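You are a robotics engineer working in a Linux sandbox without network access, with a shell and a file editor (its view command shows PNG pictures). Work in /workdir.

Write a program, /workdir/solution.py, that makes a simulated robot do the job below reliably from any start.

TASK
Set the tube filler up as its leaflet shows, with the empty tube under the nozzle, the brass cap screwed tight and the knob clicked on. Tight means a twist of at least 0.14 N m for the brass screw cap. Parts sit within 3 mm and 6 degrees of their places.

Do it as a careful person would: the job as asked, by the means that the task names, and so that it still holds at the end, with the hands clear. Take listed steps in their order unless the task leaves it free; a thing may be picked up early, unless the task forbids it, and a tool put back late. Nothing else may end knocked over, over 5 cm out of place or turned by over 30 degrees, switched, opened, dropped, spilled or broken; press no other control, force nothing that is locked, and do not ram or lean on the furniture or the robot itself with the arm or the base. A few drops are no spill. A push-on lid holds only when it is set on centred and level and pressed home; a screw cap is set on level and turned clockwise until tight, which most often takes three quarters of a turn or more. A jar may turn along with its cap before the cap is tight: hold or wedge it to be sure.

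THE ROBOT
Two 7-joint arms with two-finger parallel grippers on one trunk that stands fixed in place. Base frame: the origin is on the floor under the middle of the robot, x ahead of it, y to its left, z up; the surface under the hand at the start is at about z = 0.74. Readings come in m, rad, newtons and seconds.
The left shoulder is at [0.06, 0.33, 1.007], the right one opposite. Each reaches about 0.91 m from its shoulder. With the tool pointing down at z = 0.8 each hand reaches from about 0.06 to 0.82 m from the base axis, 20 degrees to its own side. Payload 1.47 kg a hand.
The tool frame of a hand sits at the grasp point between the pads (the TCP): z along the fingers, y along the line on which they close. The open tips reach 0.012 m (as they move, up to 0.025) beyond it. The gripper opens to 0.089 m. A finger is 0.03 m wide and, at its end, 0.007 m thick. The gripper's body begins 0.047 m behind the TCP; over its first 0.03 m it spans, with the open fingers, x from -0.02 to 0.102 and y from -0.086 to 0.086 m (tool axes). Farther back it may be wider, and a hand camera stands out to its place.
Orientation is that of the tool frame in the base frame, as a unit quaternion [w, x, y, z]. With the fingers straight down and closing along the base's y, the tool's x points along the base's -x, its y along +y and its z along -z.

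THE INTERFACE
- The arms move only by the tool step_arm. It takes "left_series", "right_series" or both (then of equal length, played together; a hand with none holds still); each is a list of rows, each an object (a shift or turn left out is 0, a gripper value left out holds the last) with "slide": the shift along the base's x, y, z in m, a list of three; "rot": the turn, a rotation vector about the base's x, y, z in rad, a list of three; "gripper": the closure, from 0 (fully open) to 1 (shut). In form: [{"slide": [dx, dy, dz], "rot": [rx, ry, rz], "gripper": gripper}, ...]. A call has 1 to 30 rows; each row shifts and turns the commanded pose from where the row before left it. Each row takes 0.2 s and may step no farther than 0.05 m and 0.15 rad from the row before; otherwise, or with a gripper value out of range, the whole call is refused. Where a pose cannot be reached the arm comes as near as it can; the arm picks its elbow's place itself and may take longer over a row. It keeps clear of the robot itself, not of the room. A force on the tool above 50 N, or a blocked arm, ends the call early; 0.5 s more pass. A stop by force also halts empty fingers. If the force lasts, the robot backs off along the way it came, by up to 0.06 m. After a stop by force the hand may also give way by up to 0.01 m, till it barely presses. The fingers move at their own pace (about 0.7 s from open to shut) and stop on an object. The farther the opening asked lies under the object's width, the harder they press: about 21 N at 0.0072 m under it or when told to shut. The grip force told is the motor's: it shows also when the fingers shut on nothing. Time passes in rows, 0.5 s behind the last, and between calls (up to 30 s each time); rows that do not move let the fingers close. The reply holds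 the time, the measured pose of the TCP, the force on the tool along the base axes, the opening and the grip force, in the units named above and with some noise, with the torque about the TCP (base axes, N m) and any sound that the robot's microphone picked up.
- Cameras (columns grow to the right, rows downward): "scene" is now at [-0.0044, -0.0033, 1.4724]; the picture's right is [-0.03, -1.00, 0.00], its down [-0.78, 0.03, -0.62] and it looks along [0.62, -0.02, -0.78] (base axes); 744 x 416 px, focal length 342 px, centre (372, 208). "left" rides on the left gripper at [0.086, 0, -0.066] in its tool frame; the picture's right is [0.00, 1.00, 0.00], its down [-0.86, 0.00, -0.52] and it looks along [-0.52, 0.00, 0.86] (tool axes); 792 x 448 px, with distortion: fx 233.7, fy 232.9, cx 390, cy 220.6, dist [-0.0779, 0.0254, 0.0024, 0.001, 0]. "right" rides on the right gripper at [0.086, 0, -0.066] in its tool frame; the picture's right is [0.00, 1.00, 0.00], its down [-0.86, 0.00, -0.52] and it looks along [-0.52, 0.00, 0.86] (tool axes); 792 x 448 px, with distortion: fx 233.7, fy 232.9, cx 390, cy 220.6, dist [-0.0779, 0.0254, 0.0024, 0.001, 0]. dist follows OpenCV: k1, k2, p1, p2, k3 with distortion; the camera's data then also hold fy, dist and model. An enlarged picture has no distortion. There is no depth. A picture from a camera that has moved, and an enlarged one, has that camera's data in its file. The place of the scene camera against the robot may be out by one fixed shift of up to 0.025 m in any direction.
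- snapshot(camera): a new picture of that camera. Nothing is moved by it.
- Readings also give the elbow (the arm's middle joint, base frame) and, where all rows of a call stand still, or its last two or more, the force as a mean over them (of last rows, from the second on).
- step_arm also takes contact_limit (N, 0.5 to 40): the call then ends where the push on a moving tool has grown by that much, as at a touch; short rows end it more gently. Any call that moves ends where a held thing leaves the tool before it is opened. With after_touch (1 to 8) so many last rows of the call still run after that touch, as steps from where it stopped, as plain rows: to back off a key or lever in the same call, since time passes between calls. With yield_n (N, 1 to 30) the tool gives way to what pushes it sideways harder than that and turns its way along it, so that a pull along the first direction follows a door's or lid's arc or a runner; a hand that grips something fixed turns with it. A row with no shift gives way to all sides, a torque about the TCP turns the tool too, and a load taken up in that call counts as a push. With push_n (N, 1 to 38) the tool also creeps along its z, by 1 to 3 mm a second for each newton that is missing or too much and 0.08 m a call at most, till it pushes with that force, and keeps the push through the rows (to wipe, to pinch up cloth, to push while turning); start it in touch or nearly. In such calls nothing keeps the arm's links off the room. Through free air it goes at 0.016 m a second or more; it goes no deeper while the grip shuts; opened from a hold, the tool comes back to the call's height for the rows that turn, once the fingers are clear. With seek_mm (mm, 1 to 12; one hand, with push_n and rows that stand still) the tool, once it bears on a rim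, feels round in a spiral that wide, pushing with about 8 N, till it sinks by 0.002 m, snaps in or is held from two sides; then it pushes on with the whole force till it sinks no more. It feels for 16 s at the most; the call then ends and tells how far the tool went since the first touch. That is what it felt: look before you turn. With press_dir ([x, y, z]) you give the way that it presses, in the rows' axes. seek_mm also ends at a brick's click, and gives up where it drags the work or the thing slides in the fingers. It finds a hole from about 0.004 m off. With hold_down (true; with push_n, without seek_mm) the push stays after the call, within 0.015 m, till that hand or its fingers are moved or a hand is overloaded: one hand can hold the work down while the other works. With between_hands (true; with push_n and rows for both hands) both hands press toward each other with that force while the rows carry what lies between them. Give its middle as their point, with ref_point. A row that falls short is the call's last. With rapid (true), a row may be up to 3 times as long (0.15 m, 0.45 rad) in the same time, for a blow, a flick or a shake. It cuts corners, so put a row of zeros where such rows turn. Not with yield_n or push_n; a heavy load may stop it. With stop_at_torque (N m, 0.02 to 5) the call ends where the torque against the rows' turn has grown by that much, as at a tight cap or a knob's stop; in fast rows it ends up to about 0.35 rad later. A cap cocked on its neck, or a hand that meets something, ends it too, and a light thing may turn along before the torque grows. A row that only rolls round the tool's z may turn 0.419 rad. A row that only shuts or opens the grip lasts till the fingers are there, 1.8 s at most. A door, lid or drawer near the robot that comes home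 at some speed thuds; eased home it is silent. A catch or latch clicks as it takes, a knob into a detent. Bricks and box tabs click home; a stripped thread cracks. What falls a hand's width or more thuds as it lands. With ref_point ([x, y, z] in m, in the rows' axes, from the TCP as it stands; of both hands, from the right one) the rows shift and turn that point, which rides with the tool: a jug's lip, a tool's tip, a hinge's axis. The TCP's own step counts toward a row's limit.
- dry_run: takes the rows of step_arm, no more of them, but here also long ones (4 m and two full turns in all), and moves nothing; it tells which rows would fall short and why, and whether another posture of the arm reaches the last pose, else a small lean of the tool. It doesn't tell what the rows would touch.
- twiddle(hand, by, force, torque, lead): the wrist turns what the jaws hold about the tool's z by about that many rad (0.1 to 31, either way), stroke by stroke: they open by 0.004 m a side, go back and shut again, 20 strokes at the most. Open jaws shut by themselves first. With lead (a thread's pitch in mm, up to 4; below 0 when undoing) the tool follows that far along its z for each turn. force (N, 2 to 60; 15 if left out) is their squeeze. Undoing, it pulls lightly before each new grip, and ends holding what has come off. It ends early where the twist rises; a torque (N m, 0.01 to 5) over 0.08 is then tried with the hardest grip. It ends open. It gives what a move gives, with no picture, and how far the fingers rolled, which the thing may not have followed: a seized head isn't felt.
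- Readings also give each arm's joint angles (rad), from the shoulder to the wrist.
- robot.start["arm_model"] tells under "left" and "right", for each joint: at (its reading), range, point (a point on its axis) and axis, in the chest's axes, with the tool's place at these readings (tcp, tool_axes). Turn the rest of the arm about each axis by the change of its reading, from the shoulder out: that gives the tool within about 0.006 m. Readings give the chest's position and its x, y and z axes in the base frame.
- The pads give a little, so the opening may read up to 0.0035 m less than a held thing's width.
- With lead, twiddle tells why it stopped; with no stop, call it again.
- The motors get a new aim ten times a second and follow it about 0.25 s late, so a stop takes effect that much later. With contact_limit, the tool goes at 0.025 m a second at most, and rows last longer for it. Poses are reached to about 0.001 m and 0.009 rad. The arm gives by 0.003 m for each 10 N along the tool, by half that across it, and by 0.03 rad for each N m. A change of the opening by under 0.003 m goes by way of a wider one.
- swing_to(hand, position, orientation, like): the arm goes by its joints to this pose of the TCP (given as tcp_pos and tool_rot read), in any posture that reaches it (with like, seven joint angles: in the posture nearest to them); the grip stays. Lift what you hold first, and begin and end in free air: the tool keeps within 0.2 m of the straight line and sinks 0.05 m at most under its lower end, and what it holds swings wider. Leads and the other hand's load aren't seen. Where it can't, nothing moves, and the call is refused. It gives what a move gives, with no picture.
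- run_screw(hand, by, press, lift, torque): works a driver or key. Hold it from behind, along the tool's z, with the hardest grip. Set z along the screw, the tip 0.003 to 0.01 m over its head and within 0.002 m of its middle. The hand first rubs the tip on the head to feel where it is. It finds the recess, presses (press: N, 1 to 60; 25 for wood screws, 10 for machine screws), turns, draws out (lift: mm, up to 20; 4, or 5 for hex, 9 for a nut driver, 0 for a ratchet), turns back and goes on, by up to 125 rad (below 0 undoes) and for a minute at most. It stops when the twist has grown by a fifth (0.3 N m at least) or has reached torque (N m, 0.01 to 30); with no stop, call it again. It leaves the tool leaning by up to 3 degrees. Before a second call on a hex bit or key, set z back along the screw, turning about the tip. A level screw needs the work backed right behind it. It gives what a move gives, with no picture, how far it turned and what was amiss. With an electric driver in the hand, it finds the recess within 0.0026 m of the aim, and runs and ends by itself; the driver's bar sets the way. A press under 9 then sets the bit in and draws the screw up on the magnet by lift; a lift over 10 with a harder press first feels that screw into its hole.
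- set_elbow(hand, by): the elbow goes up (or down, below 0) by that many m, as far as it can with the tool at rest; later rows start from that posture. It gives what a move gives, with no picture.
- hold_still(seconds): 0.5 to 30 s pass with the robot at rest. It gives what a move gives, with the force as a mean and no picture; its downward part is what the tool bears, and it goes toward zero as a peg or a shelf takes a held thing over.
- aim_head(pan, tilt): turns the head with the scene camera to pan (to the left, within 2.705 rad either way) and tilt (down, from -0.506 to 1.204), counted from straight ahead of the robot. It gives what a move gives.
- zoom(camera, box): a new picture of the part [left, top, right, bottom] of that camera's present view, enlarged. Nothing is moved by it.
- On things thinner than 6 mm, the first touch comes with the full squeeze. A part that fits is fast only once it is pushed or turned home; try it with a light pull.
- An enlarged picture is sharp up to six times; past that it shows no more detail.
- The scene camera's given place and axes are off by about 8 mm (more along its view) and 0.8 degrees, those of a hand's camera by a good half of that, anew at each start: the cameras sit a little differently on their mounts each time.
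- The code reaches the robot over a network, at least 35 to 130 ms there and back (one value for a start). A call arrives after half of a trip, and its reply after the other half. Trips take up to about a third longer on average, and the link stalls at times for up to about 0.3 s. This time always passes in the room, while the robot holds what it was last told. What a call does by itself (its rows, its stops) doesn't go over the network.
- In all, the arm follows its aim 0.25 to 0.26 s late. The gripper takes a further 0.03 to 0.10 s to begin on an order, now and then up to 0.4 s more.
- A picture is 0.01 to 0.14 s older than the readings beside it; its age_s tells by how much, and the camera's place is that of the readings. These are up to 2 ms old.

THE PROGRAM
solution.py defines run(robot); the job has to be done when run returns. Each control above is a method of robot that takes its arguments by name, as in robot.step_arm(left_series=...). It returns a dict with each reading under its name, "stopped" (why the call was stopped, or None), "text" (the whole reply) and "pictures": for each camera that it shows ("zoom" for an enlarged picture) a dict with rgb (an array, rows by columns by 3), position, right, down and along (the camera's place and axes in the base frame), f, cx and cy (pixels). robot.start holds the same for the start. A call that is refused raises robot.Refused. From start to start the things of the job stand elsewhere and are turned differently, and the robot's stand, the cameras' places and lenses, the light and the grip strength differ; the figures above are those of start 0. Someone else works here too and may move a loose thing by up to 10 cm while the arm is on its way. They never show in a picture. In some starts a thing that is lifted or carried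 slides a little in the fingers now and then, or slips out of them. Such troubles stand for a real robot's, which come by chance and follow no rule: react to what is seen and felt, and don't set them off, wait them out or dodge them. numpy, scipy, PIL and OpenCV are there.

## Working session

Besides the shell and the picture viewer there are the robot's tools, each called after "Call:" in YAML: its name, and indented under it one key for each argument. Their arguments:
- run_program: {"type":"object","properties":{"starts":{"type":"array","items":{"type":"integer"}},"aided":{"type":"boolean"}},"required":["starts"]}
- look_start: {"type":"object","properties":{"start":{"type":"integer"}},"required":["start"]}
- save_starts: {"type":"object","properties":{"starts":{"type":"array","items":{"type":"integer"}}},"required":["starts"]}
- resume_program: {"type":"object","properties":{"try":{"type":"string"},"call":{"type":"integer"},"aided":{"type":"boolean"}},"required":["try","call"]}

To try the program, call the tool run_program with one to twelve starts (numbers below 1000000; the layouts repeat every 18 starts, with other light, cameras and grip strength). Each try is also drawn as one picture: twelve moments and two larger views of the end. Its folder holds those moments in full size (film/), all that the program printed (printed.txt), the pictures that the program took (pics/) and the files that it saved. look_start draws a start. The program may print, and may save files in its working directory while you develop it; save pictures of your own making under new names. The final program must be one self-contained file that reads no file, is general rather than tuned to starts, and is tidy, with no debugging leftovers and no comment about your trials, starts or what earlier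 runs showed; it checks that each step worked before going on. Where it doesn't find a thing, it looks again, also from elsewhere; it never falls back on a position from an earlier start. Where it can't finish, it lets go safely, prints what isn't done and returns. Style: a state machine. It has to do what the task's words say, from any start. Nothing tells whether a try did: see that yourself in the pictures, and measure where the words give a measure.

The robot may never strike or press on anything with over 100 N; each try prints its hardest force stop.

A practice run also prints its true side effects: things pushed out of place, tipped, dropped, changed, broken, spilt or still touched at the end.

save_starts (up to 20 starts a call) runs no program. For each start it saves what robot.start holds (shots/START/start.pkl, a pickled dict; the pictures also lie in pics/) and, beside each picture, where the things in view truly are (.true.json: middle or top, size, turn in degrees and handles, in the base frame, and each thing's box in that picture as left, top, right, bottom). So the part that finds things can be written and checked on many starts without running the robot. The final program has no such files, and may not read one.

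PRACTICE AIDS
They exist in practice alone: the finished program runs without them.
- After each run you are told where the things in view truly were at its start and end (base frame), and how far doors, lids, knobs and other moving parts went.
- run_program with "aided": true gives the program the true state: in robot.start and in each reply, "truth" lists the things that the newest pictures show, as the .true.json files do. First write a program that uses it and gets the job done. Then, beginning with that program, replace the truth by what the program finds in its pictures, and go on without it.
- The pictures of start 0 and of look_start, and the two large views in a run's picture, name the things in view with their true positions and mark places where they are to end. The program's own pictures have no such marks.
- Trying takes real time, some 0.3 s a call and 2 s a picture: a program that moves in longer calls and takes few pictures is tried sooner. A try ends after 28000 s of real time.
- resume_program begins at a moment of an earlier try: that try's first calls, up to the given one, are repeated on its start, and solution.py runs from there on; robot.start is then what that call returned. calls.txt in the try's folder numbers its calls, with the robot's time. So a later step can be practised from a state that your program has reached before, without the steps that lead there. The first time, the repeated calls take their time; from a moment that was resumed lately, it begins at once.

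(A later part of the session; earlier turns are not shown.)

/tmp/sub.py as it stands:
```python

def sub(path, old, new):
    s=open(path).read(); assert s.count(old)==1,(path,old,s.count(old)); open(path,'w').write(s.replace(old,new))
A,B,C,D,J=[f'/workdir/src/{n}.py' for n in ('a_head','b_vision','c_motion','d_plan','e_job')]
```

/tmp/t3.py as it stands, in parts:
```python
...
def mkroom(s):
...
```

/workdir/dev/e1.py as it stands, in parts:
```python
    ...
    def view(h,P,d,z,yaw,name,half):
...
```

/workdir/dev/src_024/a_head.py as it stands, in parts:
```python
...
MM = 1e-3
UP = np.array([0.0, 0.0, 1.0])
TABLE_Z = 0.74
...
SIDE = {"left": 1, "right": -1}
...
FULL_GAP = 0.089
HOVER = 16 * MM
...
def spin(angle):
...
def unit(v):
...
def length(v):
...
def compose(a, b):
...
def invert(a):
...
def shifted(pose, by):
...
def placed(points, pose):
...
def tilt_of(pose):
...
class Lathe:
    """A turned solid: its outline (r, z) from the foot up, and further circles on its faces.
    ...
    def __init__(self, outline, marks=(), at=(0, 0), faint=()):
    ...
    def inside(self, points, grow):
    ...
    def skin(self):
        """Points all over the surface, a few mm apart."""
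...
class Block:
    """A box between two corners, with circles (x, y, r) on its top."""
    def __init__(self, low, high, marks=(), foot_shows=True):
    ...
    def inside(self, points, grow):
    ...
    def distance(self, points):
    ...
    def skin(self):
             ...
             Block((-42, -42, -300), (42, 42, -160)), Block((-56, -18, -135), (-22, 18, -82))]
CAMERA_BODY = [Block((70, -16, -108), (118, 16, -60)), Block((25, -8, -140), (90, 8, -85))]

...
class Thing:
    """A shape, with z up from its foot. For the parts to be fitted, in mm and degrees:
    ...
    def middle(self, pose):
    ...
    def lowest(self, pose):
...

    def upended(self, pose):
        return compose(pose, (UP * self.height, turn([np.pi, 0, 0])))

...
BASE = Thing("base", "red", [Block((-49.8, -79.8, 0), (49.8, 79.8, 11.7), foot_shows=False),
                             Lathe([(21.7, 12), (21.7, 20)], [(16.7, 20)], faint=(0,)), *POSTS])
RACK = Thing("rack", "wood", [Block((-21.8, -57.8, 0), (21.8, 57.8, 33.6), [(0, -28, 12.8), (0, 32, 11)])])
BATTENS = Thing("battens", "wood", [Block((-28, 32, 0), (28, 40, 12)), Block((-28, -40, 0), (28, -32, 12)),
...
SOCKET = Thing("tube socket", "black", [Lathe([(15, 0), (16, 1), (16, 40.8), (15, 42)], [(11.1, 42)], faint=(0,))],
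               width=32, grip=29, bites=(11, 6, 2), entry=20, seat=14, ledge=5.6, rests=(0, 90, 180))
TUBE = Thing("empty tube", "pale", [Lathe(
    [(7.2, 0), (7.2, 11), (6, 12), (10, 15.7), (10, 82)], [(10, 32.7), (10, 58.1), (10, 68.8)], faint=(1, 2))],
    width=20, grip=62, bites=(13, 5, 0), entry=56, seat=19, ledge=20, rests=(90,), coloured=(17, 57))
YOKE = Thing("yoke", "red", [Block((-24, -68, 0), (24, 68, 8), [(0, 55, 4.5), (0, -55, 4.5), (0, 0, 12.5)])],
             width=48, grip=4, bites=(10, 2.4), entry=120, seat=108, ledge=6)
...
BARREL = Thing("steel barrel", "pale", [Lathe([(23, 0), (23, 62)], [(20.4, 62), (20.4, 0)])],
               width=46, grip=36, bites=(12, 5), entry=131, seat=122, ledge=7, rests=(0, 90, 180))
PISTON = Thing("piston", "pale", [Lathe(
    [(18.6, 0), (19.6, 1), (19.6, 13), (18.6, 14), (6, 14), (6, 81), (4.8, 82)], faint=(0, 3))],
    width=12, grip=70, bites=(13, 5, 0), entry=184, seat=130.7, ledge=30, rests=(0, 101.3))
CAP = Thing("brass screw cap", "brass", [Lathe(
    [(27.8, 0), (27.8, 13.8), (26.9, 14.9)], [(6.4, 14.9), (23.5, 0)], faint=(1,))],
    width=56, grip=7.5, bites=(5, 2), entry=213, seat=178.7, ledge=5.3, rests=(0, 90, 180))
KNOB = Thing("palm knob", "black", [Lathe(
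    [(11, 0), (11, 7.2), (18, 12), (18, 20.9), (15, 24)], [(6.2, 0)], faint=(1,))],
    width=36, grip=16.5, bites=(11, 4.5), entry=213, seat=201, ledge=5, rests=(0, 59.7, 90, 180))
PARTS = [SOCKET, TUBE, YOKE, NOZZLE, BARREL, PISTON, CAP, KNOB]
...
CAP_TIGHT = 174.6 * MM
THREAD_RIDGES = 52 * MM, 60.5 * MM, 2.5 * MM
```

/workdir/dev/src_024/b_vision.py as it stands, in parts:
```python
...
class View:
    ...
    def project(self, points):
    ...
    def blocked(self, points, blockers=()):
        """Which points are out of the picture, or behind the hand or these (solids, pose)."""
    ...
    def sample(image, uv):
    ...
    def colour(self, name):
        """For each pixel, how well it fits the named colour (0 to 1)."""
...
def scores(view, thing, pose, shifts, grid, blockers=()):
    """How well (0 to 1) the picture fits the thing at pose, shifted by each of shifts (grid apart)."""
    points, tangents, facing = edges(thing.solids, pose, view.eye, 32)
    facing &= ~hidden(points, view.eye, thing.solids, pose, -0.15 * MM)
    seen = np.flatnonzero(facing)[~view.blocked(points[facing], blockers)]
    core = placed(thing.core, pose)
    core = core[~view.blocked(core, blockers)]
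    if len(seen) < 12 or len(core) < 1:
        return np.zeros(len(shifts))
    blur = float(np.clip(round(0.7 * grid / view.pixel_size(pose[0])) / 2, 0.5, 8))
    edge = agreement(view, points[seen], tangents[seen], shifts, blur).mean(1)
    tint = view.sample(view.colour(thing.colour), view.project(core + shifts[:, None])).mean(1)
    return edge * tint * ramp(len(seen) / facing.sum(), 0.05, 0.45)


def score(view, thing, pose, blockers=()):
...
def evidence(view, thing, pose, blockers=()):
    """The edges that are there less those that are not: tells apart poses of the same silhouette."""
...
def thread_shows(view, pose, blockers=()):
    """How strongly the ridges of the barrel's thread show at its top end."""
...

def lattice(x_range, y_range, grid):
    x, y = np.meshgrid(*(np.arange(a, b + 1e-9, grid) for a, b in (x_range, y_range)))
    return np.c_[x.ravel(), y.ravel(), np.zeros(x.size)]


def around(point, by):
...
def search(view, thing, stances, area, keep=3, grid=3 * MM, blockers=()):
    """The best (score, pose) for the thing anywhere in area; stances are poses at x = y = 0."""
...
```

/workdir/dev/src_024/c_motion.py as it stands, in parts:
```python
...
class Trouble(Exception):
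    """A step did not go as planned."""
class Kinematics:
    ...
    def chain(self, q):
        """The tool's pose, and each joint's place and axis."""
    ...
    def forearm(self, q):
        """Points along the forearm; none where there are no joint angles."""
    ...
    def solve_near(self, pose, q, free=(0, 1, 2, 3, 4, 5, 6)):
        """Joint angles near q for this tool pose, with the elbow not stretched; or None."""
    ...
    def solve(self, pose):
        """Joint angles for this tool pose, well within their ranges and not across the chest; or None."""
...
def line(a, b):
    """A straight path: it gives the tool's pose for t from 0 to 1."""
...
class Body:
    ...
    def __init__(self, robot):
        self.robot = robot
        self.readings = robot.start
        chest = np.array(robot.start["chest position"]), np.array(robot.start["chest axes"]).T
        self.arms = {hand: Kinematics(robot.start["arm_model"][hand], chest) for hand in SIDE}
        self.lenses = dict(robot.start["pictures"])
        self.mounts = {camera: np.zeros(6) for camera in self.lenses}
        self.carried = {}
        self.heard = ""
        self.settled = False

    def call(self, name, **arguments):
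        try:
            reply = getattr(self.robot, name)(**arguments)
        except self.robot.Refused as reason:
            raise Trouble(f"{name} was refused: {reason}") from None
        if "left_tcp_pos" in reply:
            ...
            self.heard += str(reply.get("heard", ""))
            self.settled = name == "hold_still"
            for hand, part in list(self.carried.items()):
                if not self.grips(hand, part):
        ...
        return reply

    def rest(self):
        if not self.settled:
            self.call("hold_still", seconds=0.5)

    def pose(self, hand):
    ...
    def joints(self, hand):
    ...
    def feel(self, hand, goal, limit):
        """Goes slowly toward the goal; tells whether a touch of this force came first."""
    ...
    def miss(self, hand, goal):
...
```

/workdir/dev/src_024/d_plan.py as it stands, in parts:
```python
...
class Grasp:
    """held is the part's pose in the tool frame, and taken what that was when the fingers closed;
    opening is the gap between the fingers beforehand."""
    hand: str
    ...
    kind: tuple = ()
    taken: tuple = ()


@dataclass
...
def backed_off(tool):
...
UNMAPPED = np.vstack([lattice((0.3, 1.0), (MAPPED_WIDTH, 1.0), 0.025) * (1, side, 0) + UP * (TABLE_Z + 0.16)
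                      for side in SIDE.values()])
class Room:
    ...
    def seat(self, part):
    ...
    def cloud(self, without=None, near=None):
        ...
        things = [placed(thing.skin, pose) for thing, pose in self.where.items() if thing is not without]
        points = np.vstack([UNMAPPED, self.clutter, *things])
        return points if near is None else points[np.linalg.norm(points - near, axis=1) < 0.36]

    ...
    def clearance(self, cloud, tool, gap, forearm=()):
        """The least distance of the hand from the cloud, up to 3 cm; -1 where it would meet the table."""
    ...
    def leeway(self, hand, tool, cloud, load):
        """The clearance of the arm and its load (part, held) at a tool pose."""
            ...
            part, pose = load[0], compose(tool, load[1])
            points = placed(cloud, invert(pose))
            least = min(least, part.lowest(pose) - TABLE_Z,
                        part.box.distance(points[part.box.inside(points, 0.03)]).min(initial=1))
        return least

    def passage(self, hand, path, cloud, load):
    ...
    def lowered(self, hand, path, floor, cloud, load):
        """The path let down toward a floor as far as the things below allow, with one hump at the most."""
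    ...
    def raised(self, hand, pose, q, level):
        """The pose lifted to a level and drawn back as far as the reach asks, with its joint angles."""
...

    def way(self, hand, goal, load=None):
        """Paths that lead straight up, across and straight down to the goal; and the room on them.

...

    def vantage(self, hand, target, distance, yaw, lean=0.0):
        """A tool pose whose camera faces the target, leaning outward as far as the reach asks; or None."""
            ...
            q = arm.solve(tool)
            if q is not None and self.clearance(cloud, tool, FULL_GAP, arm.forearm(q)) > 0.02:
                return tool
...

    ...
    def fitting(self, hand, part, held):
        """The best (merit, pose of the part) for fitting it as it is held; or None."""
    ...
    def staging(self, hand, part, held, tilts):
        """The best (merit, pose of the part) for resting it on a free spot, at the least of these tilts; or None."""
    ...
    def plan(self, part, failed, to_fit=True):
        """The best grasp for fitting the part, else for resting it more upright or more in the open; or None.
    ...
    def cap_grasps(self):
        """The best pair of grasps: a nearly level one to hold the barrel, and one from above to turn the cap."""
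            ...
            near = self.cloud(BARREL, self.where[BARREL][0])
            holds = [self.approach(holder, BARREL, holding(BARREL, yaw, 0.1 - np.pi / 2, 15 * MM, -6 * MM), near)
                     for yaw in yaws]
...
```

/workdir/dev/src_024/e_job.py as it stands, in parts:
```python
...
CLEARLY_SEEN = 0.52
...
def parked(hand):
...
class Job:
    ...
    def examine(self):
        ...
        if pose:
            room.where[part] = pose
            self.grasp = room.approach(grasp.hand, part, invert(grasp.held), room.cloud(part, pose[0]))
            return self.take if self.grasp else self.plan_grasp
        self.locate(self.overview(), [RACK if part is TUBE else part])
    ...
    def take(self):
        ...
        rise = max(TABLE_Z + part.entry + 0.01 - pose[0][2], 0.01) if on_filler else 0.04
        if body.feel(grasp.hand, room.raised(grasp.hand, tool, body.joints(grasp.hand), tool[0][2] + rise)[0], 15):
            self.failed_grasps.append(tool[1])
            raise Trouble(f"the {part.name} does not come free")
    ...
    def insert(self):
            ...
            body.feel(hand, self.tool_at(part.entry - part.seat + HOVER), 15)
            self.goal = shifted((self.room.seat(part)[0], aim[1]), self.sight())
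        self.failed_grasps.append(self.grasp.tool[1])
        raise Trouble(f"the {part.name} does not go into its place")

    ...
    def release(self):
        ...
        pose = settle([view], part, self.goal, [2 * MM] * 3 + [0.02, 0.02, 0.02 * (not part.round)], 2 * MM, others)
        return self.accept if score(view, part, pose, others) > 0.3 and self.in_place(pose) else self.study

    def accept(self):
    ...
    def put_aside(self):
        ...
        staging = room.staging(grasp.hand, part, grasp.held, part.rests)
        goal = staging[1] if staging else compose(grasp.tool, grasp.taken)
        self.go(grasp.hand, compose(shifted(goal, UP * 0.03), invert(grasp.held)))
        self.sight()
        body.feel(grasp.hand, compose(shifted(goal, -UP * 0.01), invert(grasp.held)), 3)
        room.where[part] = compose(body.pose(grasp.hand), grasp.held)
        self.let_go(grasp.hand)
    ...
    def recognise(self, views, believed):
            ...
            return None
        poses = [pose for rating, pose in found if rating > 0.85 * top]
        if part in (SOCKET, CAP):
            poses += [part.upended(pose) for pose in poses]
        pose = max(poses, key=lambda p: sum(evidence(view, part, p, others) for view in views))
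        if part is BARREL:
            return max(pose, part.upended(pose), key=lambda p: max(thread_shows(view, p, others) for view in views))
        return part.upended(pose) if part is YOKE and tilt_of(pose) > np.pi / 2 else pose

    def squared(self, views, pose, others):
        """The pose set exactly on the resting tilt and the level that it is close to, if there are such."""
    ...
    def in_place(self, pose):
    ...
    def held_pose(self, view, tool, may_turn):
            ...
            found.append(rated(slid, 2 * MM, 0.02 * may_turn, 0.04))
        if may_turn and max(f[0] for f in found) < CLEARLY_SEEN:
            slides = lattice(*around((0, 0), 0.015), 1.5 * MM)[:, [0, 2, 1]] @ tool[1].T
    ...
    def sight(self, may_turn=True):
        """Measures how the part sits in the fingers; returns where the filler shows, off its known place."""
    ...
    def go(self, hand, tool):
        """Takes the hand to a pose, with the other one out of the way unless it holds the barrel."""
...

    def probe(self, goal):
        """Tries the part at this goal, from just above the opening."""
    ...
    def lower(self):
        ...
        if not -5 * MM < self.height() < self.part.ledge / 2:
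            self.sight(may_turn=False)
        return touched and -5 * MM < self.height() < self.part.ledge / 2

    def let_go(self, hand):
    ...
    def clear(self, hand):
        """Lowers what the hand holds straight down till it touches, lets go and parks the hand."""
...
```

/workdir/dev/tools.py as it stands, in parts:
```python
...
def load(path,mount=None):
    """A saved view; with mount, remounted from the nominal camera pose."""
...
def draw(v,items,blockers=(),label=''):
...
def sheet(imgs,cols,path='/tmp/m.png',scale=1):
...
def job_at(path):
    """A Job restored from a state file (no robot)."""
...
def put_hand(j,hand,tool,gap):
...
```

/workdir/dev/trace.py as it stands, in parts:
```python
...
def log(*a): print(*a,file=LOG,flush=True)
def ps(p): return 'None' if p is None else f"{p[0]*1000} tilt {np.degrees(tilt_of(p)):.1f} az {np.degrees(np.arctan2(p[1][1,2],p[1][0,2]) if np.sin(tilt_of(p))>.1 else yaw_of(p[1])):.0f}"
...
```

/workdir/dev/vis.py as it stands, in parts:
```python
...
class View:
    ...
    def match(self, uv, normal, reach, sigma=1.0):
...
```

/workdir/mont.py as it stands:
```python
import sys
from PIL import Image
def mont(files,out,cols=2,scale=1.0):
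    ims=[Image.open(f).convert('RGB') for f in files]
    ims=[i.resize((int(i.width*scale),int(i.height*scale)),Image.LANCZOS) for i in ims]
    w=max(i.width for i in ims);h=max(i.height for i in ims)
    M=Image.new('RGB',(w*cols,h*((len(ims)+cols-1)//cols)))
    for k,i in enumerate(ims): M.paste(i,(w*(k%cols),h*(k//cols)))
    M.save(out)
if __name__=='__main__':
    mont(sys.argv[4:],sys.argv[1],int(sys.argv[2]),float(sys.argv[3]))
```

```bash
cd /workdir; cat > /tmp/ed1.py <<'E'
exec(open('/tmp/sub.py').read())
# hand model
sub(A,'CAMERA_BODY = [Block((70, -16, -108), (118, 16, -60)), Block((25, -8, -140), (90, 8, -85))]',
      'CAMERA_BODY = [Block((22, -16, -108), (118, 16, -56)), Block((25, -8, -140), (90, 8, -85))]')
sub(A,'''    def upended(self, pose):''','''    def distance(self, points, pose):
        """How far the nearest of the points is from the box or cylinder round the thing, if within 3 cm."""
        points = placed(points, invert(pose))
        points = points[self.box.inside(points, 0.03)]
        if self.round:
            points = np.c_[np.hypot(points[:, 0], points[:, 1]), 0 * points[:, 1], points[:, 2]]
        return self.box.distance(points).min(initial=0.03)

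    def upended(self, pose):''')
sub(A,'''RACK = Thing("rack"''','''BOLT_HEADS = np.vstack([Lathe([(6, 12), (6, 15)], at=at).skin() for at in product((38, -38), (68, -68))])
RACK = Thing("rack"''')
sub(A,'''THREAD_RIDGES =''','''BORE_RADIUS = 11.1 * MM
THREAD_RIDGES =''')
sub(D,'''        points = np.vstack([UNMAPPED, self.clutter, *things])''','''        points = np.vstack([UNMAPPED, self.clutter, placed(BOLT_HEADS, self.where[BASE]), *things])''')
sub(D,'''            points = placed(cloud, invert(pose))
            least = min(least, part.lowest(pose) - TABLE_Z,
                        part.box.distance(points[part.box.inside(points, 0.03)]).min(initial=1))
''','''            least = min(least, part.lowest(pose) - TABLE_Z, part.distance(cloud, pose))
''')
# ways
s=open(D).read(); a=s.index('    def way(self'); b=s.index('    def vantage(')
s=s[:a]+'''    def porch(self, hand, end, q, cloud, load):
        """The end of a way if the way up from it is free; else the nearest pose beside it where it is."""
        least = min(self.leeway(hand, end, cloud, load), 0.008) - 1.5 * MM
        level = max(placed(thing.skin, pose)[:, 2].max() for thing, pose in self.where.items()) + 0.06
        for far, angle in [(0, 0), *product((0.015, 0.03, 0.05, 0.08), np.arange(0, 2 * np.pi, np.pi / 4))]:
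            pose = shifted(end, spin(angle)[:, 0] * far)
            if self.body.arms[hand].solve_near(pose, q) is not None:
                rise = line(pose, self.raised(hand, pose, q, level)[0])
                if (self.passage(hand, rise, cloud, load) > (0.008 if far else least)
                        and self.passage(hand, line(end, pose), cloud, load) > least):
                    return pose
        return end

    def way(self, hand, goal, load=None):
        """Paths that lead up, across and down to the goal; and the room on them.

        A load is carried as low as the things on the bench allow."""
        arm, start, cloud = self.body.arms[hand], self.body.pose(hand), self.cloud()
        q_start, q_goal = self.body.joints(hand), arm.solve(goal)
        at_start, at_goal = (self.leeway(hand, end, cloud, load) for end in (start, goal))
        if q_goal is None or at_goal < -2 * MM:
            raise Trouble(f"the aim is out of the {hand} hand's reach")
        first, last = self.porch(hand, start, q_start, cloud, load), self.porch(hand, goal, q_goal, cloud, load)

        def room_on(path, at_end):
            least = self.passage(hand, path, cloud, load)
            return least if least < min(at_end, 0.003) - 2 * MM else least + max(0.015, 0.025 - at_end)

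        def by_way_of(across):
            rise, sink = line(first, across(0)), line(across(1), last)
            least = min(room_on(rise, at_start), self.passage(hand, across, cloud, load), room_on(sink, at_goal))
            return [line(start, first), rise, across, sink, line(last, goal)], least

        paths, room = None, 0
        for level in np.arange(max(start[0][2], goal[0][2]), 1.22, 0.03):
            q_up, q_down = self.raised(hand, first, q_start, level)[1], self.raised(hand, last, q_goal, level)[1]
            higher = by_way_of(lambda t, a=q_up, b=q_down: arm.chain(a + (b - a) * t)[0])
            if higher[1] > room + 2 * MM:
                paths, room = higher
            if room > 0.022:
                break
        if not paths:
            raise Trouble(f"there is no clear way for the {hand} hand")
        if load:
            low = by_way_of(self.lowered(hand, paths[2], min(start[0][2], goal[0][2]), cloud, load))
            if low[1] > min(room - MM, 0.02):
                paths, room = low
        return paths, room if min(at_start, at_goal) > 2 * MM else 0

'''+s[b:]
open(D,'w').write(s)
# which way round
sub(B,'''def lattice(x_range''','''def bore_shows(view, pose, blockers=()):
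    """How clearly the socket's top face shows the bore (above 0) or none (below 0); 0 where it is out of sight."""
    a = np.arange(0, 2 * np.pi, np.pi / 18)
    radii = BORE_RADIUS + np.array([-4, -3, -2, -1, 1, 1.7, 2.4]) * MM
    points = placed(np.c_[np.cos(a), np.sin(a), 0 * a][:, None] * radii[:, None] + UP * SOCKET.height, pose)
    points = points[~view.blocked(points[:, 0], blockers) & ~view.blocked(points[:, -1], blockers)]
    if len(points) < 14 or unit(view.eye - points.mean((0, 1))) @ pose[1][:, 2] < 0.15:
        return 0.0
    shade = view.sample(cv2.GaussianBlur(np.log(view.rgb.mean(-1, dtype=np.float32) + 20), (0, 0), 1.0),
                        view.project(points))
    return float(np.log(np.abs(shade[:, :4] - shade[:, 4:].mean(1, keepdims=True)).mean() / 0.085 + 0.05))


def right_way_round(view, part, pose, blockers=()):
    """For a part whose ends have the same outline: above 0 if the picture shows it this way round, below 0 if
    the other way round; 1 is a clear sign."""
    sign, scale = {SOCKET: (bore_shows, 1), BARREL: (thread_shows, 0.004),
                   CAP: (lambda v, p, b: evidence(v, CAP, p, b), 10)}.get(part, (lambda *_: 0, 1))
    return float(np.clip((sign(view, pose, blockers) - sign(view, part.upended(pose), blockers)) / scale, -2, 2))


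def lattice(x_range''')
sub(B,'''    tint = view.sample(view.colour(thing.colour), view.project(core + shifts[:, None])).mean(1)
    return edge''','''    tint = view.sample(view.colour(thing.colour), view.project(core + shifts[:, None])).mean(1)
    if length(thing.middle(pose) - view.eye) < 0.145:
        tint = np.maximum(tint, 0.7)  # a thing this near upsets the camera's exposure
    return edge''')
sub(J,'''        poses = [pose for rating, pose in found if rating > 0.85 * top]
        if part in (SOCKET, CAP):
            poses += [part.upended(pose) for pose in poses]
        pose = max(poses, key=lambda p: sum(evidence(view, part, p, others) for view in views))
        if part is BARREL:
            return max(pose, part.upended(pose), key=lambda p: max(thread_shows(view, p, others) for view in views))
        return part.upended(pose) if part is YOKE and tilt_of(pose) > np.pi / 2 else pose
''','''        poses = [pose for rating, pose in found if rating > 0.85 * top]
        pose = max(poses, key=lambda p: sum(evidence(view, part, p, others) for view in views))
        if part in (SOCKET, BARREL, CAP):
            as_believed = 0.25 * pose[1][:, 2] @ believed[1][:, 2]
            upended = sum(right_way_round(view, part, pose, others) for view in views) + as_believed < 0
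        else:
            upended = part is YOKE and tilt_of(pose) > np.pi / 2
        return part.upended(pose) if upended else pose
''')
sub(J,'''            room.where[part] = pose
            grasp.tool = compose(pose, invert(grasp.held))
''','''            if right_way_round(view, part, pose, others) < -0.7:
                room.where[part] = part.upended(pose)
                self.upset.add(part)
                raise Trouble(f"the {part.name} is the other way round")
            room.where[part] = pose
            grasp.tool = compose(pose, invert(grasp.held))
''')
sub(J,'''        return self.accept if score(view, part, pose, others) > 0.3 and self.in_place(pose) else self.study
''','''        seen = score(view, part, pose, others) > 0.3 and right_way_round(view, part, pose, others) > -0.7
        return self.accept if seen and self.in_place(pose) else self.study
''')
# putting aside, turned parts
sub(J,'''        goal = staging[1] if staging else compose(grasp.tool, grasp.taken)
        self.go(grasp.hand, compose(shifted(goal, UP * 0.03), invert(grasp.held)))
        self.sight()
        body.feel(grasp.hand, compose(shifted(goal, -UP * 0.01), invert(grasp.held)), 3)
''','''        if staging:
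            self.go(grasp.hand, compose(shifted(staging[1], UP * 0.03), invert(grasp.held)))
            self.sight()
            tool = compose(staging[1], invert(grasp.held))
        else:
            self.go(grasp.hand, grasp.lifted)
            tool = grasp.tool
        body.feel(grasp.hand, shifted(tool, -UP * 0.01), 3)
''')
sub(D,'''    """held is the part's pose in the tool frame, and taken what that was when the fingers closed;
    opening is the gap between the fingers beforehand."""''','''    """held is the part's pose in the tool frame, and taken what that was when the fingers closed;
    opening is the gap between the fingers beforehand, and lifted the tool's pose once the part is clear."""''')
sub(D,'''    taken: tuple = ()
''','''    taken: tuple = ()
    lifted: tuple = ()
''')
sub(J,'''        if body.feel(grasp.hand, room.raised(grasp.hand, tool, body.joints(grasp.hand), tool[0][2] + rise)[0], 15):
''','''        grasp.lifted = room.raised(grasp.hand, tool, body.joints(grasp.hand), tool[0][2] + rise)[0]
        if not on_filler and room.passage(grasp.hand, line(tool, grasp.lifted), room.cloud(), None) < -MM:
            grasp.lifted = backed_off(tool)
        if body.feel(grasp.hand, grasp.lifted, 15):
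''')
sub(J,'''            self.goal = shifted((self.room.seat(part)[0], aim[1]), self.sight())
''','''            self.goal = shifted((self.room.seat(part)[0], aim[1]), self.sight())
            self.expect_level()
''')
sub(J,'''            self.sight(may_turn=False)
''','''            self.sight(may_turn=False)
            self.expect_level()
''')
sub(J,'''    def probe(self, goal):''','''    def expect_level(self):
        if tilt_of(compose(self.body.pose(self.grasp.hand), self.grasp.held)) > 0.15:
            raise Trouble(f"the {self.part.name} has turned in the fingers")

    def probe(self, goal):''')
sub(J,'''        if may_turn and max(f[0] for f in found) < CLEARLY_SEEN:''','''        if max(f[0] for f in found) < (CLEARLY_SEEN if may_turn else 0.3):''')
sub(C,'''            self.settled = name == "hold_still"
''','''            self.settled = False
''')
sub(C,'''        if not self.settled:
            self.call("hold_still", seconds=0.5)
''','''        """Waits till the arms have come to rest."""
        for _ in range(4):
            if not self.settled:
                before = {hand: self.pose(hand) for hand in SIDE}
                self.call("hold_still", seconds=0.5)
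                self.settled = all(self.miss(hand, before[hand]) < 1.2 * MM for hand in SIDE)
''')
E
python3 /tmp/ed1.py; cat > /tmp/t1.py <<'E'
from dev.tools import *
import re
# how far does the tool move during the half second of rest?
d=[]
for run in sorted(glob.glob('runs/019_start*'))+sorted(glob.glob('runs/025_start*')):
    L={}
    for l in open(run+'/log.txt'):
        m=re.match(r'\s+#(\d+) \S+ step_arm (\w) .*?\[\s*([-\d.]+)\s+([-\d.]+)\s+([-\d.]+)\s*\]',l)
        if m: L[int(m[1])]=(m[2],np.array([float(m[i]) for i in (3,4,5)]))
    for f in sorted(glob.glob(run+'/v*.pkl')):
        if 'survey' in f or 'look_for' in f: continue
        x=pickle.load(open(f,'rb'))
        if x['tool'] is not None and x['call']-2 in L and L[x['call']-2][0]==x['camera'][0]: d.append((length(x['tool'][0]*1000-L[x['call']-2][1]),f))
a=np.array([x[0] for x in d]); print(len(a),np.percentile(a,[50,75,90,97,99])); print(sorted(d)[-8:])
E
PYTHONPATH=$PYTHONPATH:/workdir python3 /tmp/t1.py; cat dev/plan_test.py
```

```text
722 [0.3   0.447 0.616 0.886 1.145]
[(1.1445523142259837, 'runs/019_start18/v044_examine_cap.pkl'), (1.1575836902790329, 'runs/019_start19/v012_release_socket.pkl'), (1.1789826122551879, 'runs/019_start18/v029_examine_barrel.pkl'), (1.2041594578791617, 'runs/019_start19/v021_carry_yoke.pkl'), (1.2247448713915832, 'runs/025_start34/v027_carry_socket.pkl'), (1.2409673645990655, 'runs/025_start34/v014_study_socket.pkl'), (1.240967364599091, 'runs/025_start33/v061_insert_tube.pkl'), (1.3152946437966648, 'runs/019_start13/v039_insert_piston.pkl')]
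from dev.tools import *
def mkroom(s):
    st=pickle.load(open(f'shots/{s}/start.pkl','rb'))
    class R: start=st
    b=Body(R); room=Room(b); T=truth(s); I=np.eye(3)
    room.where[BASE]=(T['base']*[1,1,0]+UP*.74,I); room.where[RACK]=(T['rack']*[1,1,0]+UP*.74,I)
    for p in PARTS: room.where[p]=(T[p.name]*[1,1,0]+UP*(.74+.012*(p is YOKE)+.004*(p is TUBE)),I)
    room.where[BATTENS]=shifted(room.where[YOKE],-UP*YOKE_STAND)
    return b,room
if __name__=='__main__':
  for s in map(int,sys.argv[1:]):
    b,room=mkroom(s)
    try:
        d=pickle.load(open(f'runs/007_start{s}/survey.pkl','rb'))[0]; v=View(d,d['pose'],np.zeros(6))
        pb=search(v,BASE,BASE.stances(.74,[0]),WORK_AREA)[0][1]; m=np.zeros(6); m[:3]=(room.where[BASE][0]-pb[0])@v.R; v.remount(m)
        room.clutter=clutter(v,room.where)
    except FileNotFoundError: pass
    print('layout',s)
    for p in PARTS:
        t0=time.time()
        if p is KNOB:
            c=room.cap_grasps(); print('   cap',c and [(g.hand,round(g.merit,1),np.round(g.tool[1][:,2],2)) for g in c],round(time.time()-t0,1)); t0=time.time()
        g=room.plan(p,[])
        if g:
            f=room.fitting(g.hand,p,g.held)
            print('  ',p.name[-6:],np.round(room.where[p][0][:2],2),g.hand,'m %.1f'%g.merit,'pitch %.2f bite %.0f aside %.0f'%(g.kind[1],g.kind[2]*1e3,g.kind[3]*1e3),'spare %.0f'%((g.opening-p.width)*1e3),'fit',f and round(f[0],1),'t %.1f'%(time.time()-t0))
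        else: print('  ',p.name,'NONE',time.time()-t0)
        room.where[p]=room.seat(p)
```

```bash
cd /workdir; cat > /tmp/t2.py <<'E'
from dev.tools import *
v=load('runs/025_start31/v081_take_piston.pkl'); print(v.d['tool'][0]*1000,v.d['tool'][1][:,2],v.d['gap'],v.f,v.centre)
p=v.where[PISTON]
f=search(v,PISTON,[shifted(p,p[0]*(-1,-1,0))],around(p[0],.02),1,2*MM); print(f[0][0],ps(f[0][1]),ps(p))
b=v.where[BASE]; print(score(v,BASE,b,[(PISTON.solids,f[0][1])]))
sh=lattice(*around((0,0),.012),MM); s=scores(v,BASE,b,sh,MM); print(s.max(),sh[s.argmax()])
for t in (SOCKET,TUBE):
  s=scores(v,t,v.where[t],sh,MM); print(t.name,s.max(),sh[s.argmax()])
sheet([draw(v,list(v.where.items()))],1,scale=1.6)
E
PYTHONPATH=$PYTHONPATH:/workdir python3 /tmp/t2.py; ls runs/025_start31/pics | sed -n 1,5p; ls runs/025_start31/pics | grep -E '^4(7[0-9])'
```

```text
[432.3  18.1 822.4] [-0.004  0.002 -1.   ] 0.0294 590.0 [400.6 136.2]
0.7743081992148393 [426.3  19.1 740. ] tilt 0.0 az 0 [432.2  19.7 740. ] tilt 0.0 az 0
0.19305341714592683
0.1884160832529428 [ 0.    -0.001  0.   ]
tube socket 0.6814582936061455 [0. 0. 0.]
empty tube 0.035110844358742226 [0.005 0.009 0.   ]
000_left.json
000_left.png
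000_right.json
000_right.png
000_scene.json
474_zoom.json
474_zoom.png
```

View /tmp/m.png

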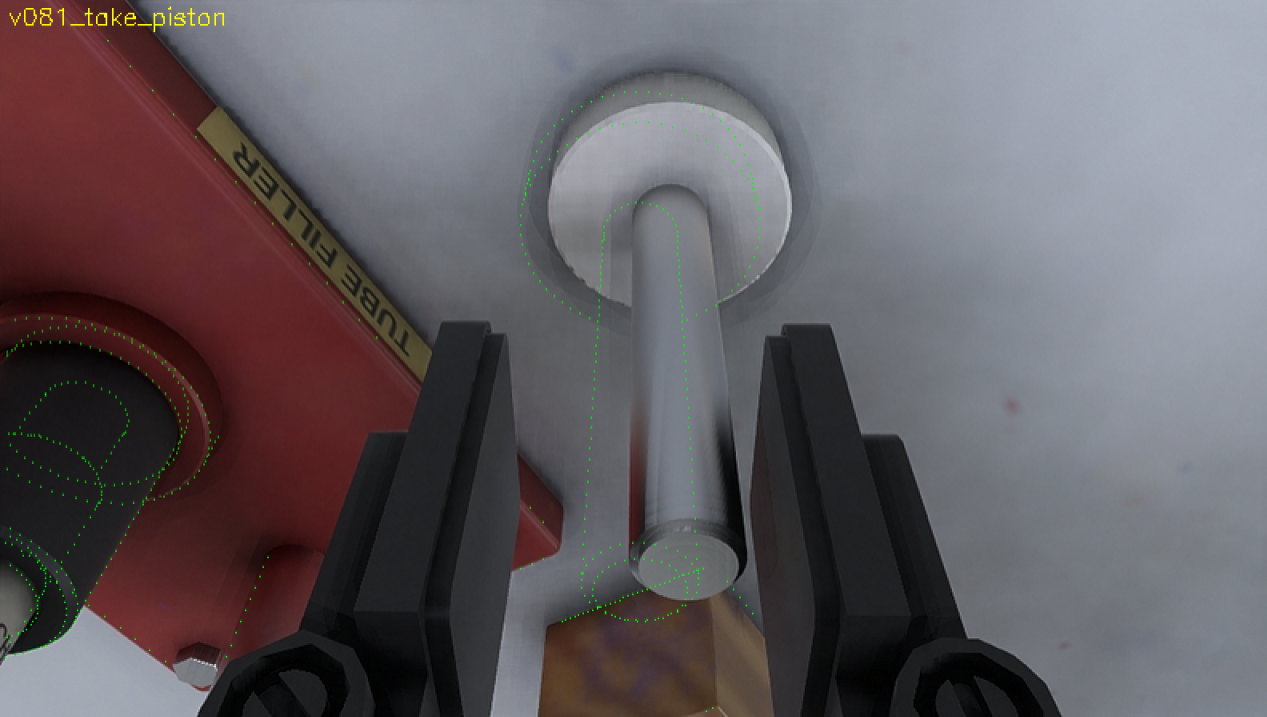

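```bash
cd /workdir; cat > /tmp/ed2.py <<'E'
exec(open('/tmp/sub.py').read())
sub(C,'''            self.settled = False
            for hand''','''            self.settled = name == "hold_still"
            for hand''')
sub(C,'''        """Waits till the arms have come to rest."""
        for _ in range(4):
            if not self.settled:
                before = {hand: self.pose(hand) for hand in SIDE}
                self.call("hold_still", seconds=0.5)
                self.settled = all(self.miss(hand, before[hand]) < 1.2 * MM for hand in SIDE)
''','''        if not self.settled:
            self.call("hold_still", seconds=0.5)
''')
sub(D,'''            if q is not None and self.clearance(cloud, tool, FULL_GAP, arm.forearm(q)) > 0.02:''',
'''            if q is not None and all(self.clearance(cloud, tool, gap, arm.forearm(q)) > 0.02
                                     for gap in (FULL_GAP, FULL_GAP / 2, 0)):''')
E
python3 /tmp/ed2.py
cat > dev/way_test.py <<'E'
from dev.plan_test import *
def quiet(b,hand,tool,gap):
    x,y,z,w=Rotation.from_matrix(tool[1]).as_quat(); r=b.readings=dict(b.readings)
    r[hand+'_tcp_pos']=tool[0]; r[hand+'_tool_rot']=[w,x,y,z]; r[hand+'_finger_gap']=gap; r[hand+'_joint angles']=b.arms[hand].solve(tool)
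def way(room,hand,goal,load=None):
    t=time.time()
    try: paths,r=room.way(hand,goal,load)
    except Trouble as e: return 'FAIL '+str(e)
    side=[length(p(1)[0]-p(0)[0])*1000 for p in (paths[0],paths[-1])]
    return '%2.0f'%(r*1000)+(' porch%s'%np.round(side) if max(side)>1 else '')+(' t%.1f'%(time.time()-t) if time.time()-t>2 else '')
for s in map(int,sys.argv[1:]):
    b,room=mkroom(s); out=[]
    for p in PARTS:
        if p is KNOB:
            c=room.cap_grasps()
            if not c: out.append('NOCAP')
            else:
                for g in c:
                    quiet(b,g.hand,parked(g.hand),g.opening); w=way(room,g.hand,backed_off(g.tool)); quiet(b,g.hand,backed_off(g.tool),g.opening); out.append(f'[{w}|{way(room,g.hand,parked(g.hand))}]')
        g=room.plan(p,[])
        if not g: out.append(p.name+' NONE'); room.where[p]=room.seat(p); continue
        h=g.hand; quiet(b,h,parked(h),g.opening); w1=way(room,h,backed_off(g.tool))
        del room.where[p]; up=room.raised(h,g.tool,b.arms[h].solve(g.tool),g.tool[0][2]+.04)[0]; quiet(b,h,up,p.width)
        f=room.fitting(h,p,g.held)
        if not f: out.append(p.name+' NOFIT'); room.where[p]=room.seat(p); continue
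        over=compose(shifted(f[1],UP*(p.entry-p.seat+HOVER)),invert(g.held)); w2=way(room,h,over,(p,g.held))
        room.where[p]=room.seat(p); quiet(b,h,backed_off(compose(f[1],invert(g.held))),p.width+.012); w3=way(room,h,parked(h))
        out.append(f'{p.name[-4:]} m{g.merit:.0f} f{f[0]:.0f} ({w1}|{w2}|{w3})')
    print(s,' '.join(out),flush=True)
E
export PYTHONPATH=$PYTHONPATH:/workdir; (python3 dev/way_test.py 0 1 2 3 4 5 6 7 8 > /tmp/w1.txt 2>&1 & python3 dev/way_test.py 9 10 11 12 13 14 15 16 17 > /tmp/w2.txt 2>&1; wait); cat /tmp/w1.txt /tmp/w2.txt
```

```text
0 cket m24 f8 (30|26|30) tube m27 f8 (30|25|30) yoke m24 f8 (30|25|30) zzle m23 f2 (30|30|30) rrel m23 f8 (30|30|30) ston m27 f4 (30|30|30)  cap m19 f6 (30|30|30) [30|30] [30|30] knob m25 f8 (30|30|30)
1 cket m25 f8 (30|24|30) tube m26 f8 (30|25|30) yoke m23 f7 (30|26|30) zzle m18 f2 (30|28|30) rrel m26 f8 (30|30|30) ston m13 f3 (30|30|30)  cap m6 f-2 (30|30|30) NOCAP knob m21 f6 (30|30|30)
2 cket m22 f8 (30|30|30) tube m27 f8 (30|25|30) yoke m24 f8 (30|25|30) zzle m24 f2 (30|30|30) rrel m25 f8 (30|30|30) ston m27 f4 (30|30|30)  cap m14 f3 (30|30|30) [30|30] [30|30] knob m25 f8 (30|30|30)
3 cket m25 f8 (30|26|30) tube m27 f8 (30|25|30) yoke m24 f8 (30|25|30) zzle m15 f2 (28|25|30) rrel m25 f8 (30|30|30) ston m23 f-0 (30|30|30)  cap m18 f5 (30|30|30) NOCAP knob m24 f8 (30|30|30)
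4 cket m24 f8 (30|29|30) tube m27 f8 (30|25|30) yoke m24 f8 (30|25|30) zzle m24 f2 (30|28|30) rrel m25 f8 (30|30|30) ston m27 f4 (30|30|30)  cap m19 f6 (30|30|30) NOCAP knob m25 f8 (30|30|30)
5 cket m25 f8 (30|23|30) tube m27 f8 (30|25|30) yoke m24 f8 (30|25|30) zzle m23 f2 (30|30|30) rrel m25 f8 (30|30|30) ston m27 f4 (30|30|30)  cap m19 f6 (30|30|30) NOCAP knob m24 f8 (30|30|30)
6 cket m22 f5 (30|23|30) tube m27 f8 (30|25|30) yoke m23 f8 (30|26|30) zzle m24 f2 (30|30|30) rrel m25 f8 (30|30|30) ston m26 f4 (30|30|30)  cap m18 f6 (30|30|30) [30|30] [30|30] knob m19 f8 (30|30|30)
7 cket m25 f8 (30|28|30) tube m27 f8 (30|25|30) yoke m24 f8 (30|25|30) zzle m23 f2 (30|30|30) rrel m26 f8 (30|30|30) ston m27 f4 (30|30|30)  cap m19 f5 (30|30|30) NOCAP knob m24 f8 (30|30|30)
8 cket m24 f8 (30|28|30) tube m27 f8 (30|25|30) yoke m23 f8 (30|26|30) zzle m24 f2 (30|30|30) rrel m25 f8 (30|30|30) ston m26 f4 (30|30|30)  cap m19 f6 (30|30|30) [30|30] [30|30] knob m21 f6 (30|30|30)
9 cket m25 f8 (30|27|30) tube m27 f8 (30|25|30) yoke m24 f8 (30|26|30) zzle m23 f2 (30|30|30) rrel m25 f8 (30|30|30) ston m26 f4 (30|30|30)  cap m14 f5 (30|30|30) [30|30] [30|30] knob m24 f8 (30|30|30)
10 cket m24 f8 (30|25|30) tube m27 f8 (30|25|30) yoke m24 f8 (30|26|30) zzle m23 f2 (30|30|30) rrel m25 f8 (30|28|30) ston m27 f4 (30|30|30)  cap m18 f5 (30|30|30) [30|30] [30|30] knob m24 f8 (30|30|30)
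11 cket m20 f5 (30|28|30) tube m27 f8 (30|25|30) yoke m24 f8 (30|25|30) zzle m18 f2 (30|30|30) rrel m25 f8 (30|29|30) ston m26 f4 (30|30|30)  cap m19 f6 (30|30|30) NOCAP knob m24 f8 (30|30|30)
12 cket m24 f8 (30|30|30) tube m27 f8 (30|25|30) yoke m23 f8 (30|26|30) zzle m19 f2 (30|24|30) rrel m25 f8 (30|30|30) ston m26 f4 (30|30|30)  cap m19 f6 (30|30|30) [30|30] [30|30] knob m24 f8 (30|30|30)
13 cket m24 f8 (30|30|30) tube m27 f8 (30|25|30) yoke m24 f8 (30|25|30) zzle m24 f2 (30|28|30) rrel m25 f8 (30|30|30) ston m27 f4 (30|30|30)  cap m19 f6 (30|30|30) NOCAP knob m24 f8 (30|30|30)
14 cket m25 f8 (30|25|30) tube m27 f8 (30|25|30) yoke m24 f8 (30|25|30) zzle m24 f2 (30|27|30) rrel m25 f8 (30|30|30) ston m27 f4 (30|30|30)  cap m19 f5 (30|30|30) NOCAP knob m24 f8 (30|30|30)
15 cket m24 f8 (30|28|30) tube m27 f8 (30|25|30) yoke m12 f8 (30|30|30) zzle m24 f2 (30|30|30) rrel m25 f8 (30|30|30) ston m27 f4 (30|30|30)  cap m19 f6 (30|30|30) NOCAP knob m19 f6 (30|22|30)
16 cket m24 f8 (30|26|30) tube m27 f8 (30|25|30) yoke m24 f8 (30|25|30) zzle m19 f2 (30|27|30) rrel m25 f8 (30|30|30) ston m27 f4 (30|30|30)  cap m19 f6 (30|30|30) [30|30] [30|30] knob m25 f8 (30|30|30)
17 cket m24 f8 (30|27|30) tube m27 f8 (30|25|30) yoke m24 f8 (30|25|30) zzle m23 f2 (30|30|30) rrel m25 f8 (30|30|30) ston m27 f4 (30|30|30)  cap m19 f6 (30|30|30) [30|30] [30|30] knob m25 f8 (30|30|30)
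```

```bash
cd /workdir; grep -h 'reached steel barrel' runs/019*/log.txt runs/025*/log.txt | grep 'lean 1.4' | cut -c1-170; cat > /tmp/t3.py <<'E'
from dev.tools import *
import re
for run in sorted(glob.glob('runs/019_start*'))+sorted(glob.glob('runs/025_start3[12]')):
    txt=open(run+'/log.txt').read()
    m=re.findall(r'reached steel barrel (\w+) kind \(\) lean 1.4\d yaw ([-\d.]+)',txt)
    st=pickle.load(open(sorted(glob.glob(run+'/state_*_tighten.pkl'))[0],'rb')); j=job_at(sorted(glob.glob(run+'/state_*_tighten.pkl'))[0])
    S.CAMERA_BODY[0].__init__((70,-16,-108),(118,16,-60))
    hold,screw=j.room.cap_grasps()
    P=placed(j.room.cloud(BARREL),invert(hold.tool))*1000
    Q=P[(abs(P[:,1])<16)&(P[:,0]>22)&(P[:,0]<118)]
    k=Q[:,2].argmin(); print(run,m,hold.hand,hold.tool[1][:,2],'deepest',Q[k].round())
E
PYTHONPATH=$PYTHONPATH:/workdir python3 /tmp/t3.py; ls runs/019_start13/film; python3 mont.py /tmp/m.png 2 1 runs/019_start13/v0*tighten*.jpg runs/019_start19/v0*tighten*.jpg runs/019_start20/v0*tighten*.jpg runs/019_start22/v0*tighten*.jpg
```

```text
   reached steel barrel left kind () lean 1.47 yaw -1.57 merit -28.7 [533.87   0.19 862.  ] tilt 0.0 az -0 None held [29.82  0.   11.99]
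   reached steel barrel left kind () lean 1.47 yaw -1.57 merit -28.6 [533.86  49.94 862.  ] tilt 0.0 az 0 None held [29.82  0.   11.99]
   reached steel barrel left kind () lean 1.47 yaw -1.57 merit -28.9 [633.91 -49.67 862.  ] tilt 0.0 az 0 None held [29.82  0.   11.99]
   reached steel barrel left kind () lean 1.47 yaw -1.57 merit -28.8 [583.99   0.41 862.  ] tilt 0.0 az 180 None held [29.82  0.   11.99]
   reached steel barrel right kind () lean 1.47 yaw 1.57 merit -29.0 [583.91 100.27 862.  ] tilt 0.0 az 0 None held [29.82  0.   11.99]
   reached steel barrel right kind () lean 1.47 yaw 1.58 merit -28.7 [533.86   0.11 862.  ] tilt 0.0 az -180 None held [29.82  0.   11.99]
   reached steel barrel left kind () lean 1.47 yaw -1.57 merit -28.7 [533.99   0.29 862.  ] tilt 0.0 az 0 None held [29.82  0.   11.99]
   reached steel barrel left kind () lean 1.47 yaw -1.57 merit -28.8 [584.05 -49.69 862.  ] tilt 0.0 az 180 None held [29.82  0.   11.99]
   reached steel barrel right kind () lean 1.47 yaw 1.57 merit -28.7 [533.83   0.37 862.  ] tilt 0.0 az -180 None held [29.82  0.   11.99]
   reached steel barrel left kind () lean 1.47 yaw -1.58 merit -28.8 [583.88 -49.71 862.  ] tilt 0.0 az -0 None held [29.82  0.   11.99]
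   reached steel barrel left kind () lean 1.47 yaw -1.57 merit -28.7 [534.03   0.08 862.  ] tilt 0.0 az 180 None held [29.82  0.   11.99]
   reached steel barrel left kind () lean 1.47 yaw -1.57 merit -28.7 [533.84   0.2  862.  ] tilt 0.0 az -0 None held [29.82  0.   11.99]
runs/019_start13 [('left', '-1.57')] left [-0.002 -0.995 -0.1  ] deepest [  91.   14. -982.]
runs/019_start18 [('left', '-1.57')] left [ 0.002 -0.995 -0.1  ] deepest [  86.   -7. -932.]
runs/019_start19 [('left', '-1.57')] left [ 0.002 -0.995 -0.1  ] deepest [   96.    -7. -1031.]
runs/019_start20 [('left', '-1.57')] left [-0.002 -0.995 -0.1  ] deepest [  91.   14. -981.]
runs/019_start21 [('right', '1.57')] right [-0.002  0.995 -0.1  ] deepest [  101.   -14. -1082.]
runs/019_start22 [('right', '1.58')] right [-0.008  0.995 -0.1  ] deepest [  91.   -8. -982.]
runs/019_start23 [('left', '-1.57')] left [ 0.004 -0.995 -0.1  ] deepest [  91.   -5. -982.]
runs/019_start24 [('left', '-1.57')] left [-0.001 -0.995 -0.1  ] deepest [   96.    15. -1031.]
runs/019_start25 [('right', '1.57')] right [-0.002  0.995 -0.1  ] deepest [  91.  -14. -982.]
runs/019_start26 [('left', '-1.58')] left [-0.006 -0.995 -0.1  ] deepest [   96.     9. -1031.]
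runs/025_start31 [('left', '-1.57')] left [-0.002 -0.995 -0.1  ] deepest [  91.   14. -982.]
runs/025_start32 [('left', '-1.57')] left [-0.004 -0.995 -0.1  ] deepest [  91.   13. -982.]
00_0s.png
01_36s.png
02_63s.png
03_103s.png
04_131s.png
05_168s.png
06_212s.png
07_266s.png
08_349s.png
09_491s.png
10_633s.png
11_761s.png
```

View /workdir/start0/pics/000_scene.png

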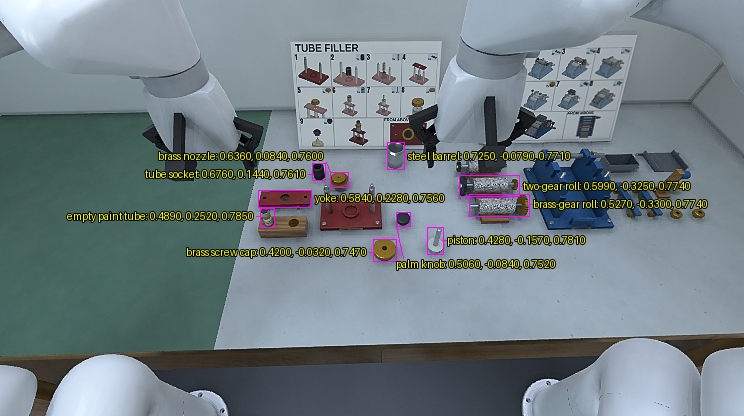

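```bash
cd /workdir; cat > /tmp/ed3.py <<'E'
exec(open('/tmp/sub.py').read())
sub(A,'(118, 16, -56))','(118, 16, -58))')
sub(D,'0.1 - np.pi / 2, 15 * MM, -6 * MM)','0.1 - np.pi / 2, 11 * MM, -6 * MM)')
E
python3 /tmp/ed3.py
export PYTHONPATH=$PYTHONPATH:/workdir; (python3 dev/way_test.py 0 1 2 3 4 5 6 7 8 > /tmp/w1.txt 2>&1 & python3 dev/way_test.py 9 10 11 12 13 14 15 16 17 > /tmp/w2.txt 2>&1; wait); cat /tmp/w1.txt /tmp/w2.txt | sed 's/.*ston/ston/'
cat > /tmp/t4.py <<'E'
from dev.tools import *
j=job_at('runs/025_start31/state_0708_carry.pkl'); g=j.grasp
put_hand(j,g.hand,shifted(g.tool,UP*.04),.036)
f=j.room.fitting(g.hand,KNOB,g.held); over=compose(shifted(f[1],UP*(KNOB.entry-KNOB.seat+HOVER)),invert(g.held))
t=time.time(); paths,r=j.room.way(g.hand,over,(KNOB,g.held)); print(r,time.time()-t)
for p in paths: print(p(0)[0],p(1)[0],j.room.passage(g.hand,p,j.room.cloud(),(KNOB,g.held)))
E
python3 /tmp/t4.py
```

```text
ston m27 f4 (30|30|30)  cap m19 f6 (30|30|30) [30|30] [30|30] knob m25 f8 (30|30|30)
ston m13 f3 (30|30|30)  cap m6 f-2 (30|30|30) [30|30] [30|30] knob m21 f6 (30|30|30)
ston m27 f4 (30|30|30)  cap m14 f3 (30|30|30) [30|30] [30|30] knob m25 f8 (30|30|30)
ston m23 f-0 (30|30|30)  cap m18 f5 (30|30|30) [30|30] [30|30] knob m24 f8 (30|30|30)
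ston m27 f4 (30|30|30)  cap m19 f6 (30|30|30) [30|30] [30|30] knob m25 f8 (30|30|30)
ston m27 f4 (30|30|30)  cap m19 f6 (30|30|30) [30|30] [30|30] knob m24 f8 (30|30|30)
ston m26 f4 (30|30|30)  cap m18 f6 (30|30|30) [30|30] [30|30] knob m19 f8 (30|30|30)
ston m27 f4 (30|30|30)  cap m19 f5 (30|30|30) [30|30] [30|30] knob m24 f8 (30|30|30)
ston m26 f4 (30|30|30)  cap m19 f6 (30|30|30) [30|30] [30|30] knob m21 f6 (30|30|30)
ston m26 f4 (30|30|30)  cap m14 f5 (30|30|30) [30|30] [30|30] knob m24 f8 (30|30|30)
ston m27 f4 (30|30|30)  cap m18 f5 (30|30|30) [30|30] [30|30] knob m24 f8 (30|30|30)
ston m26 f4 (30|30|30)  cap m19 f6 (30|30|30) [30|30] [30|30] knob m24 f8 (30|30|30)
ston m26 f4 (30|30|30)  cap m19 f6 (30|30|30) [30|30] [30|30] knob m24 f8 (30|30|30)
ston m27 f4 (30|30|30)  cap m19 f6 (30|30|30) [30|30] [30|30] knob m24 f8 (30|30|30)
ston m27 f4 (30|30|30)  cap m19 f5 (30|30|30) [30|30] [30|30] knob m24 f8 (30|30|30)
ston m27 f4 (30|30|30)  cap m19 f6 (30|30|30) [30|30] [30|30] knob m19 f6 (30|20|30)
ston m27 f4 (30|30|30)  cap m19 f6 (30|30|30) [30|30] [30|30] knob m25 f8 (30|30|30)
ston m27 f4 (30|30|30)  cap m19 f6 (30|30|30) [30|30] [30|30] knob m25 f8 (30|30|30)
0 0.4003634452819824
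[0.589 0.011 0.821] [0.61  0.033 0.821] -0.0017369925312616871
[0.61  0.033 0.821] [0.57  0.054 1.011] 0.00797715267062529
[0.57  0.054 1.011] [0.546 0.003 1.011] 0.03
[0.546 0.003 1.011] [0.546 0.003 0.996] 0.01629999409457339
[0.546 0.003 0.996] [0.546 0.003 0.996] 0.01629999400000004
```

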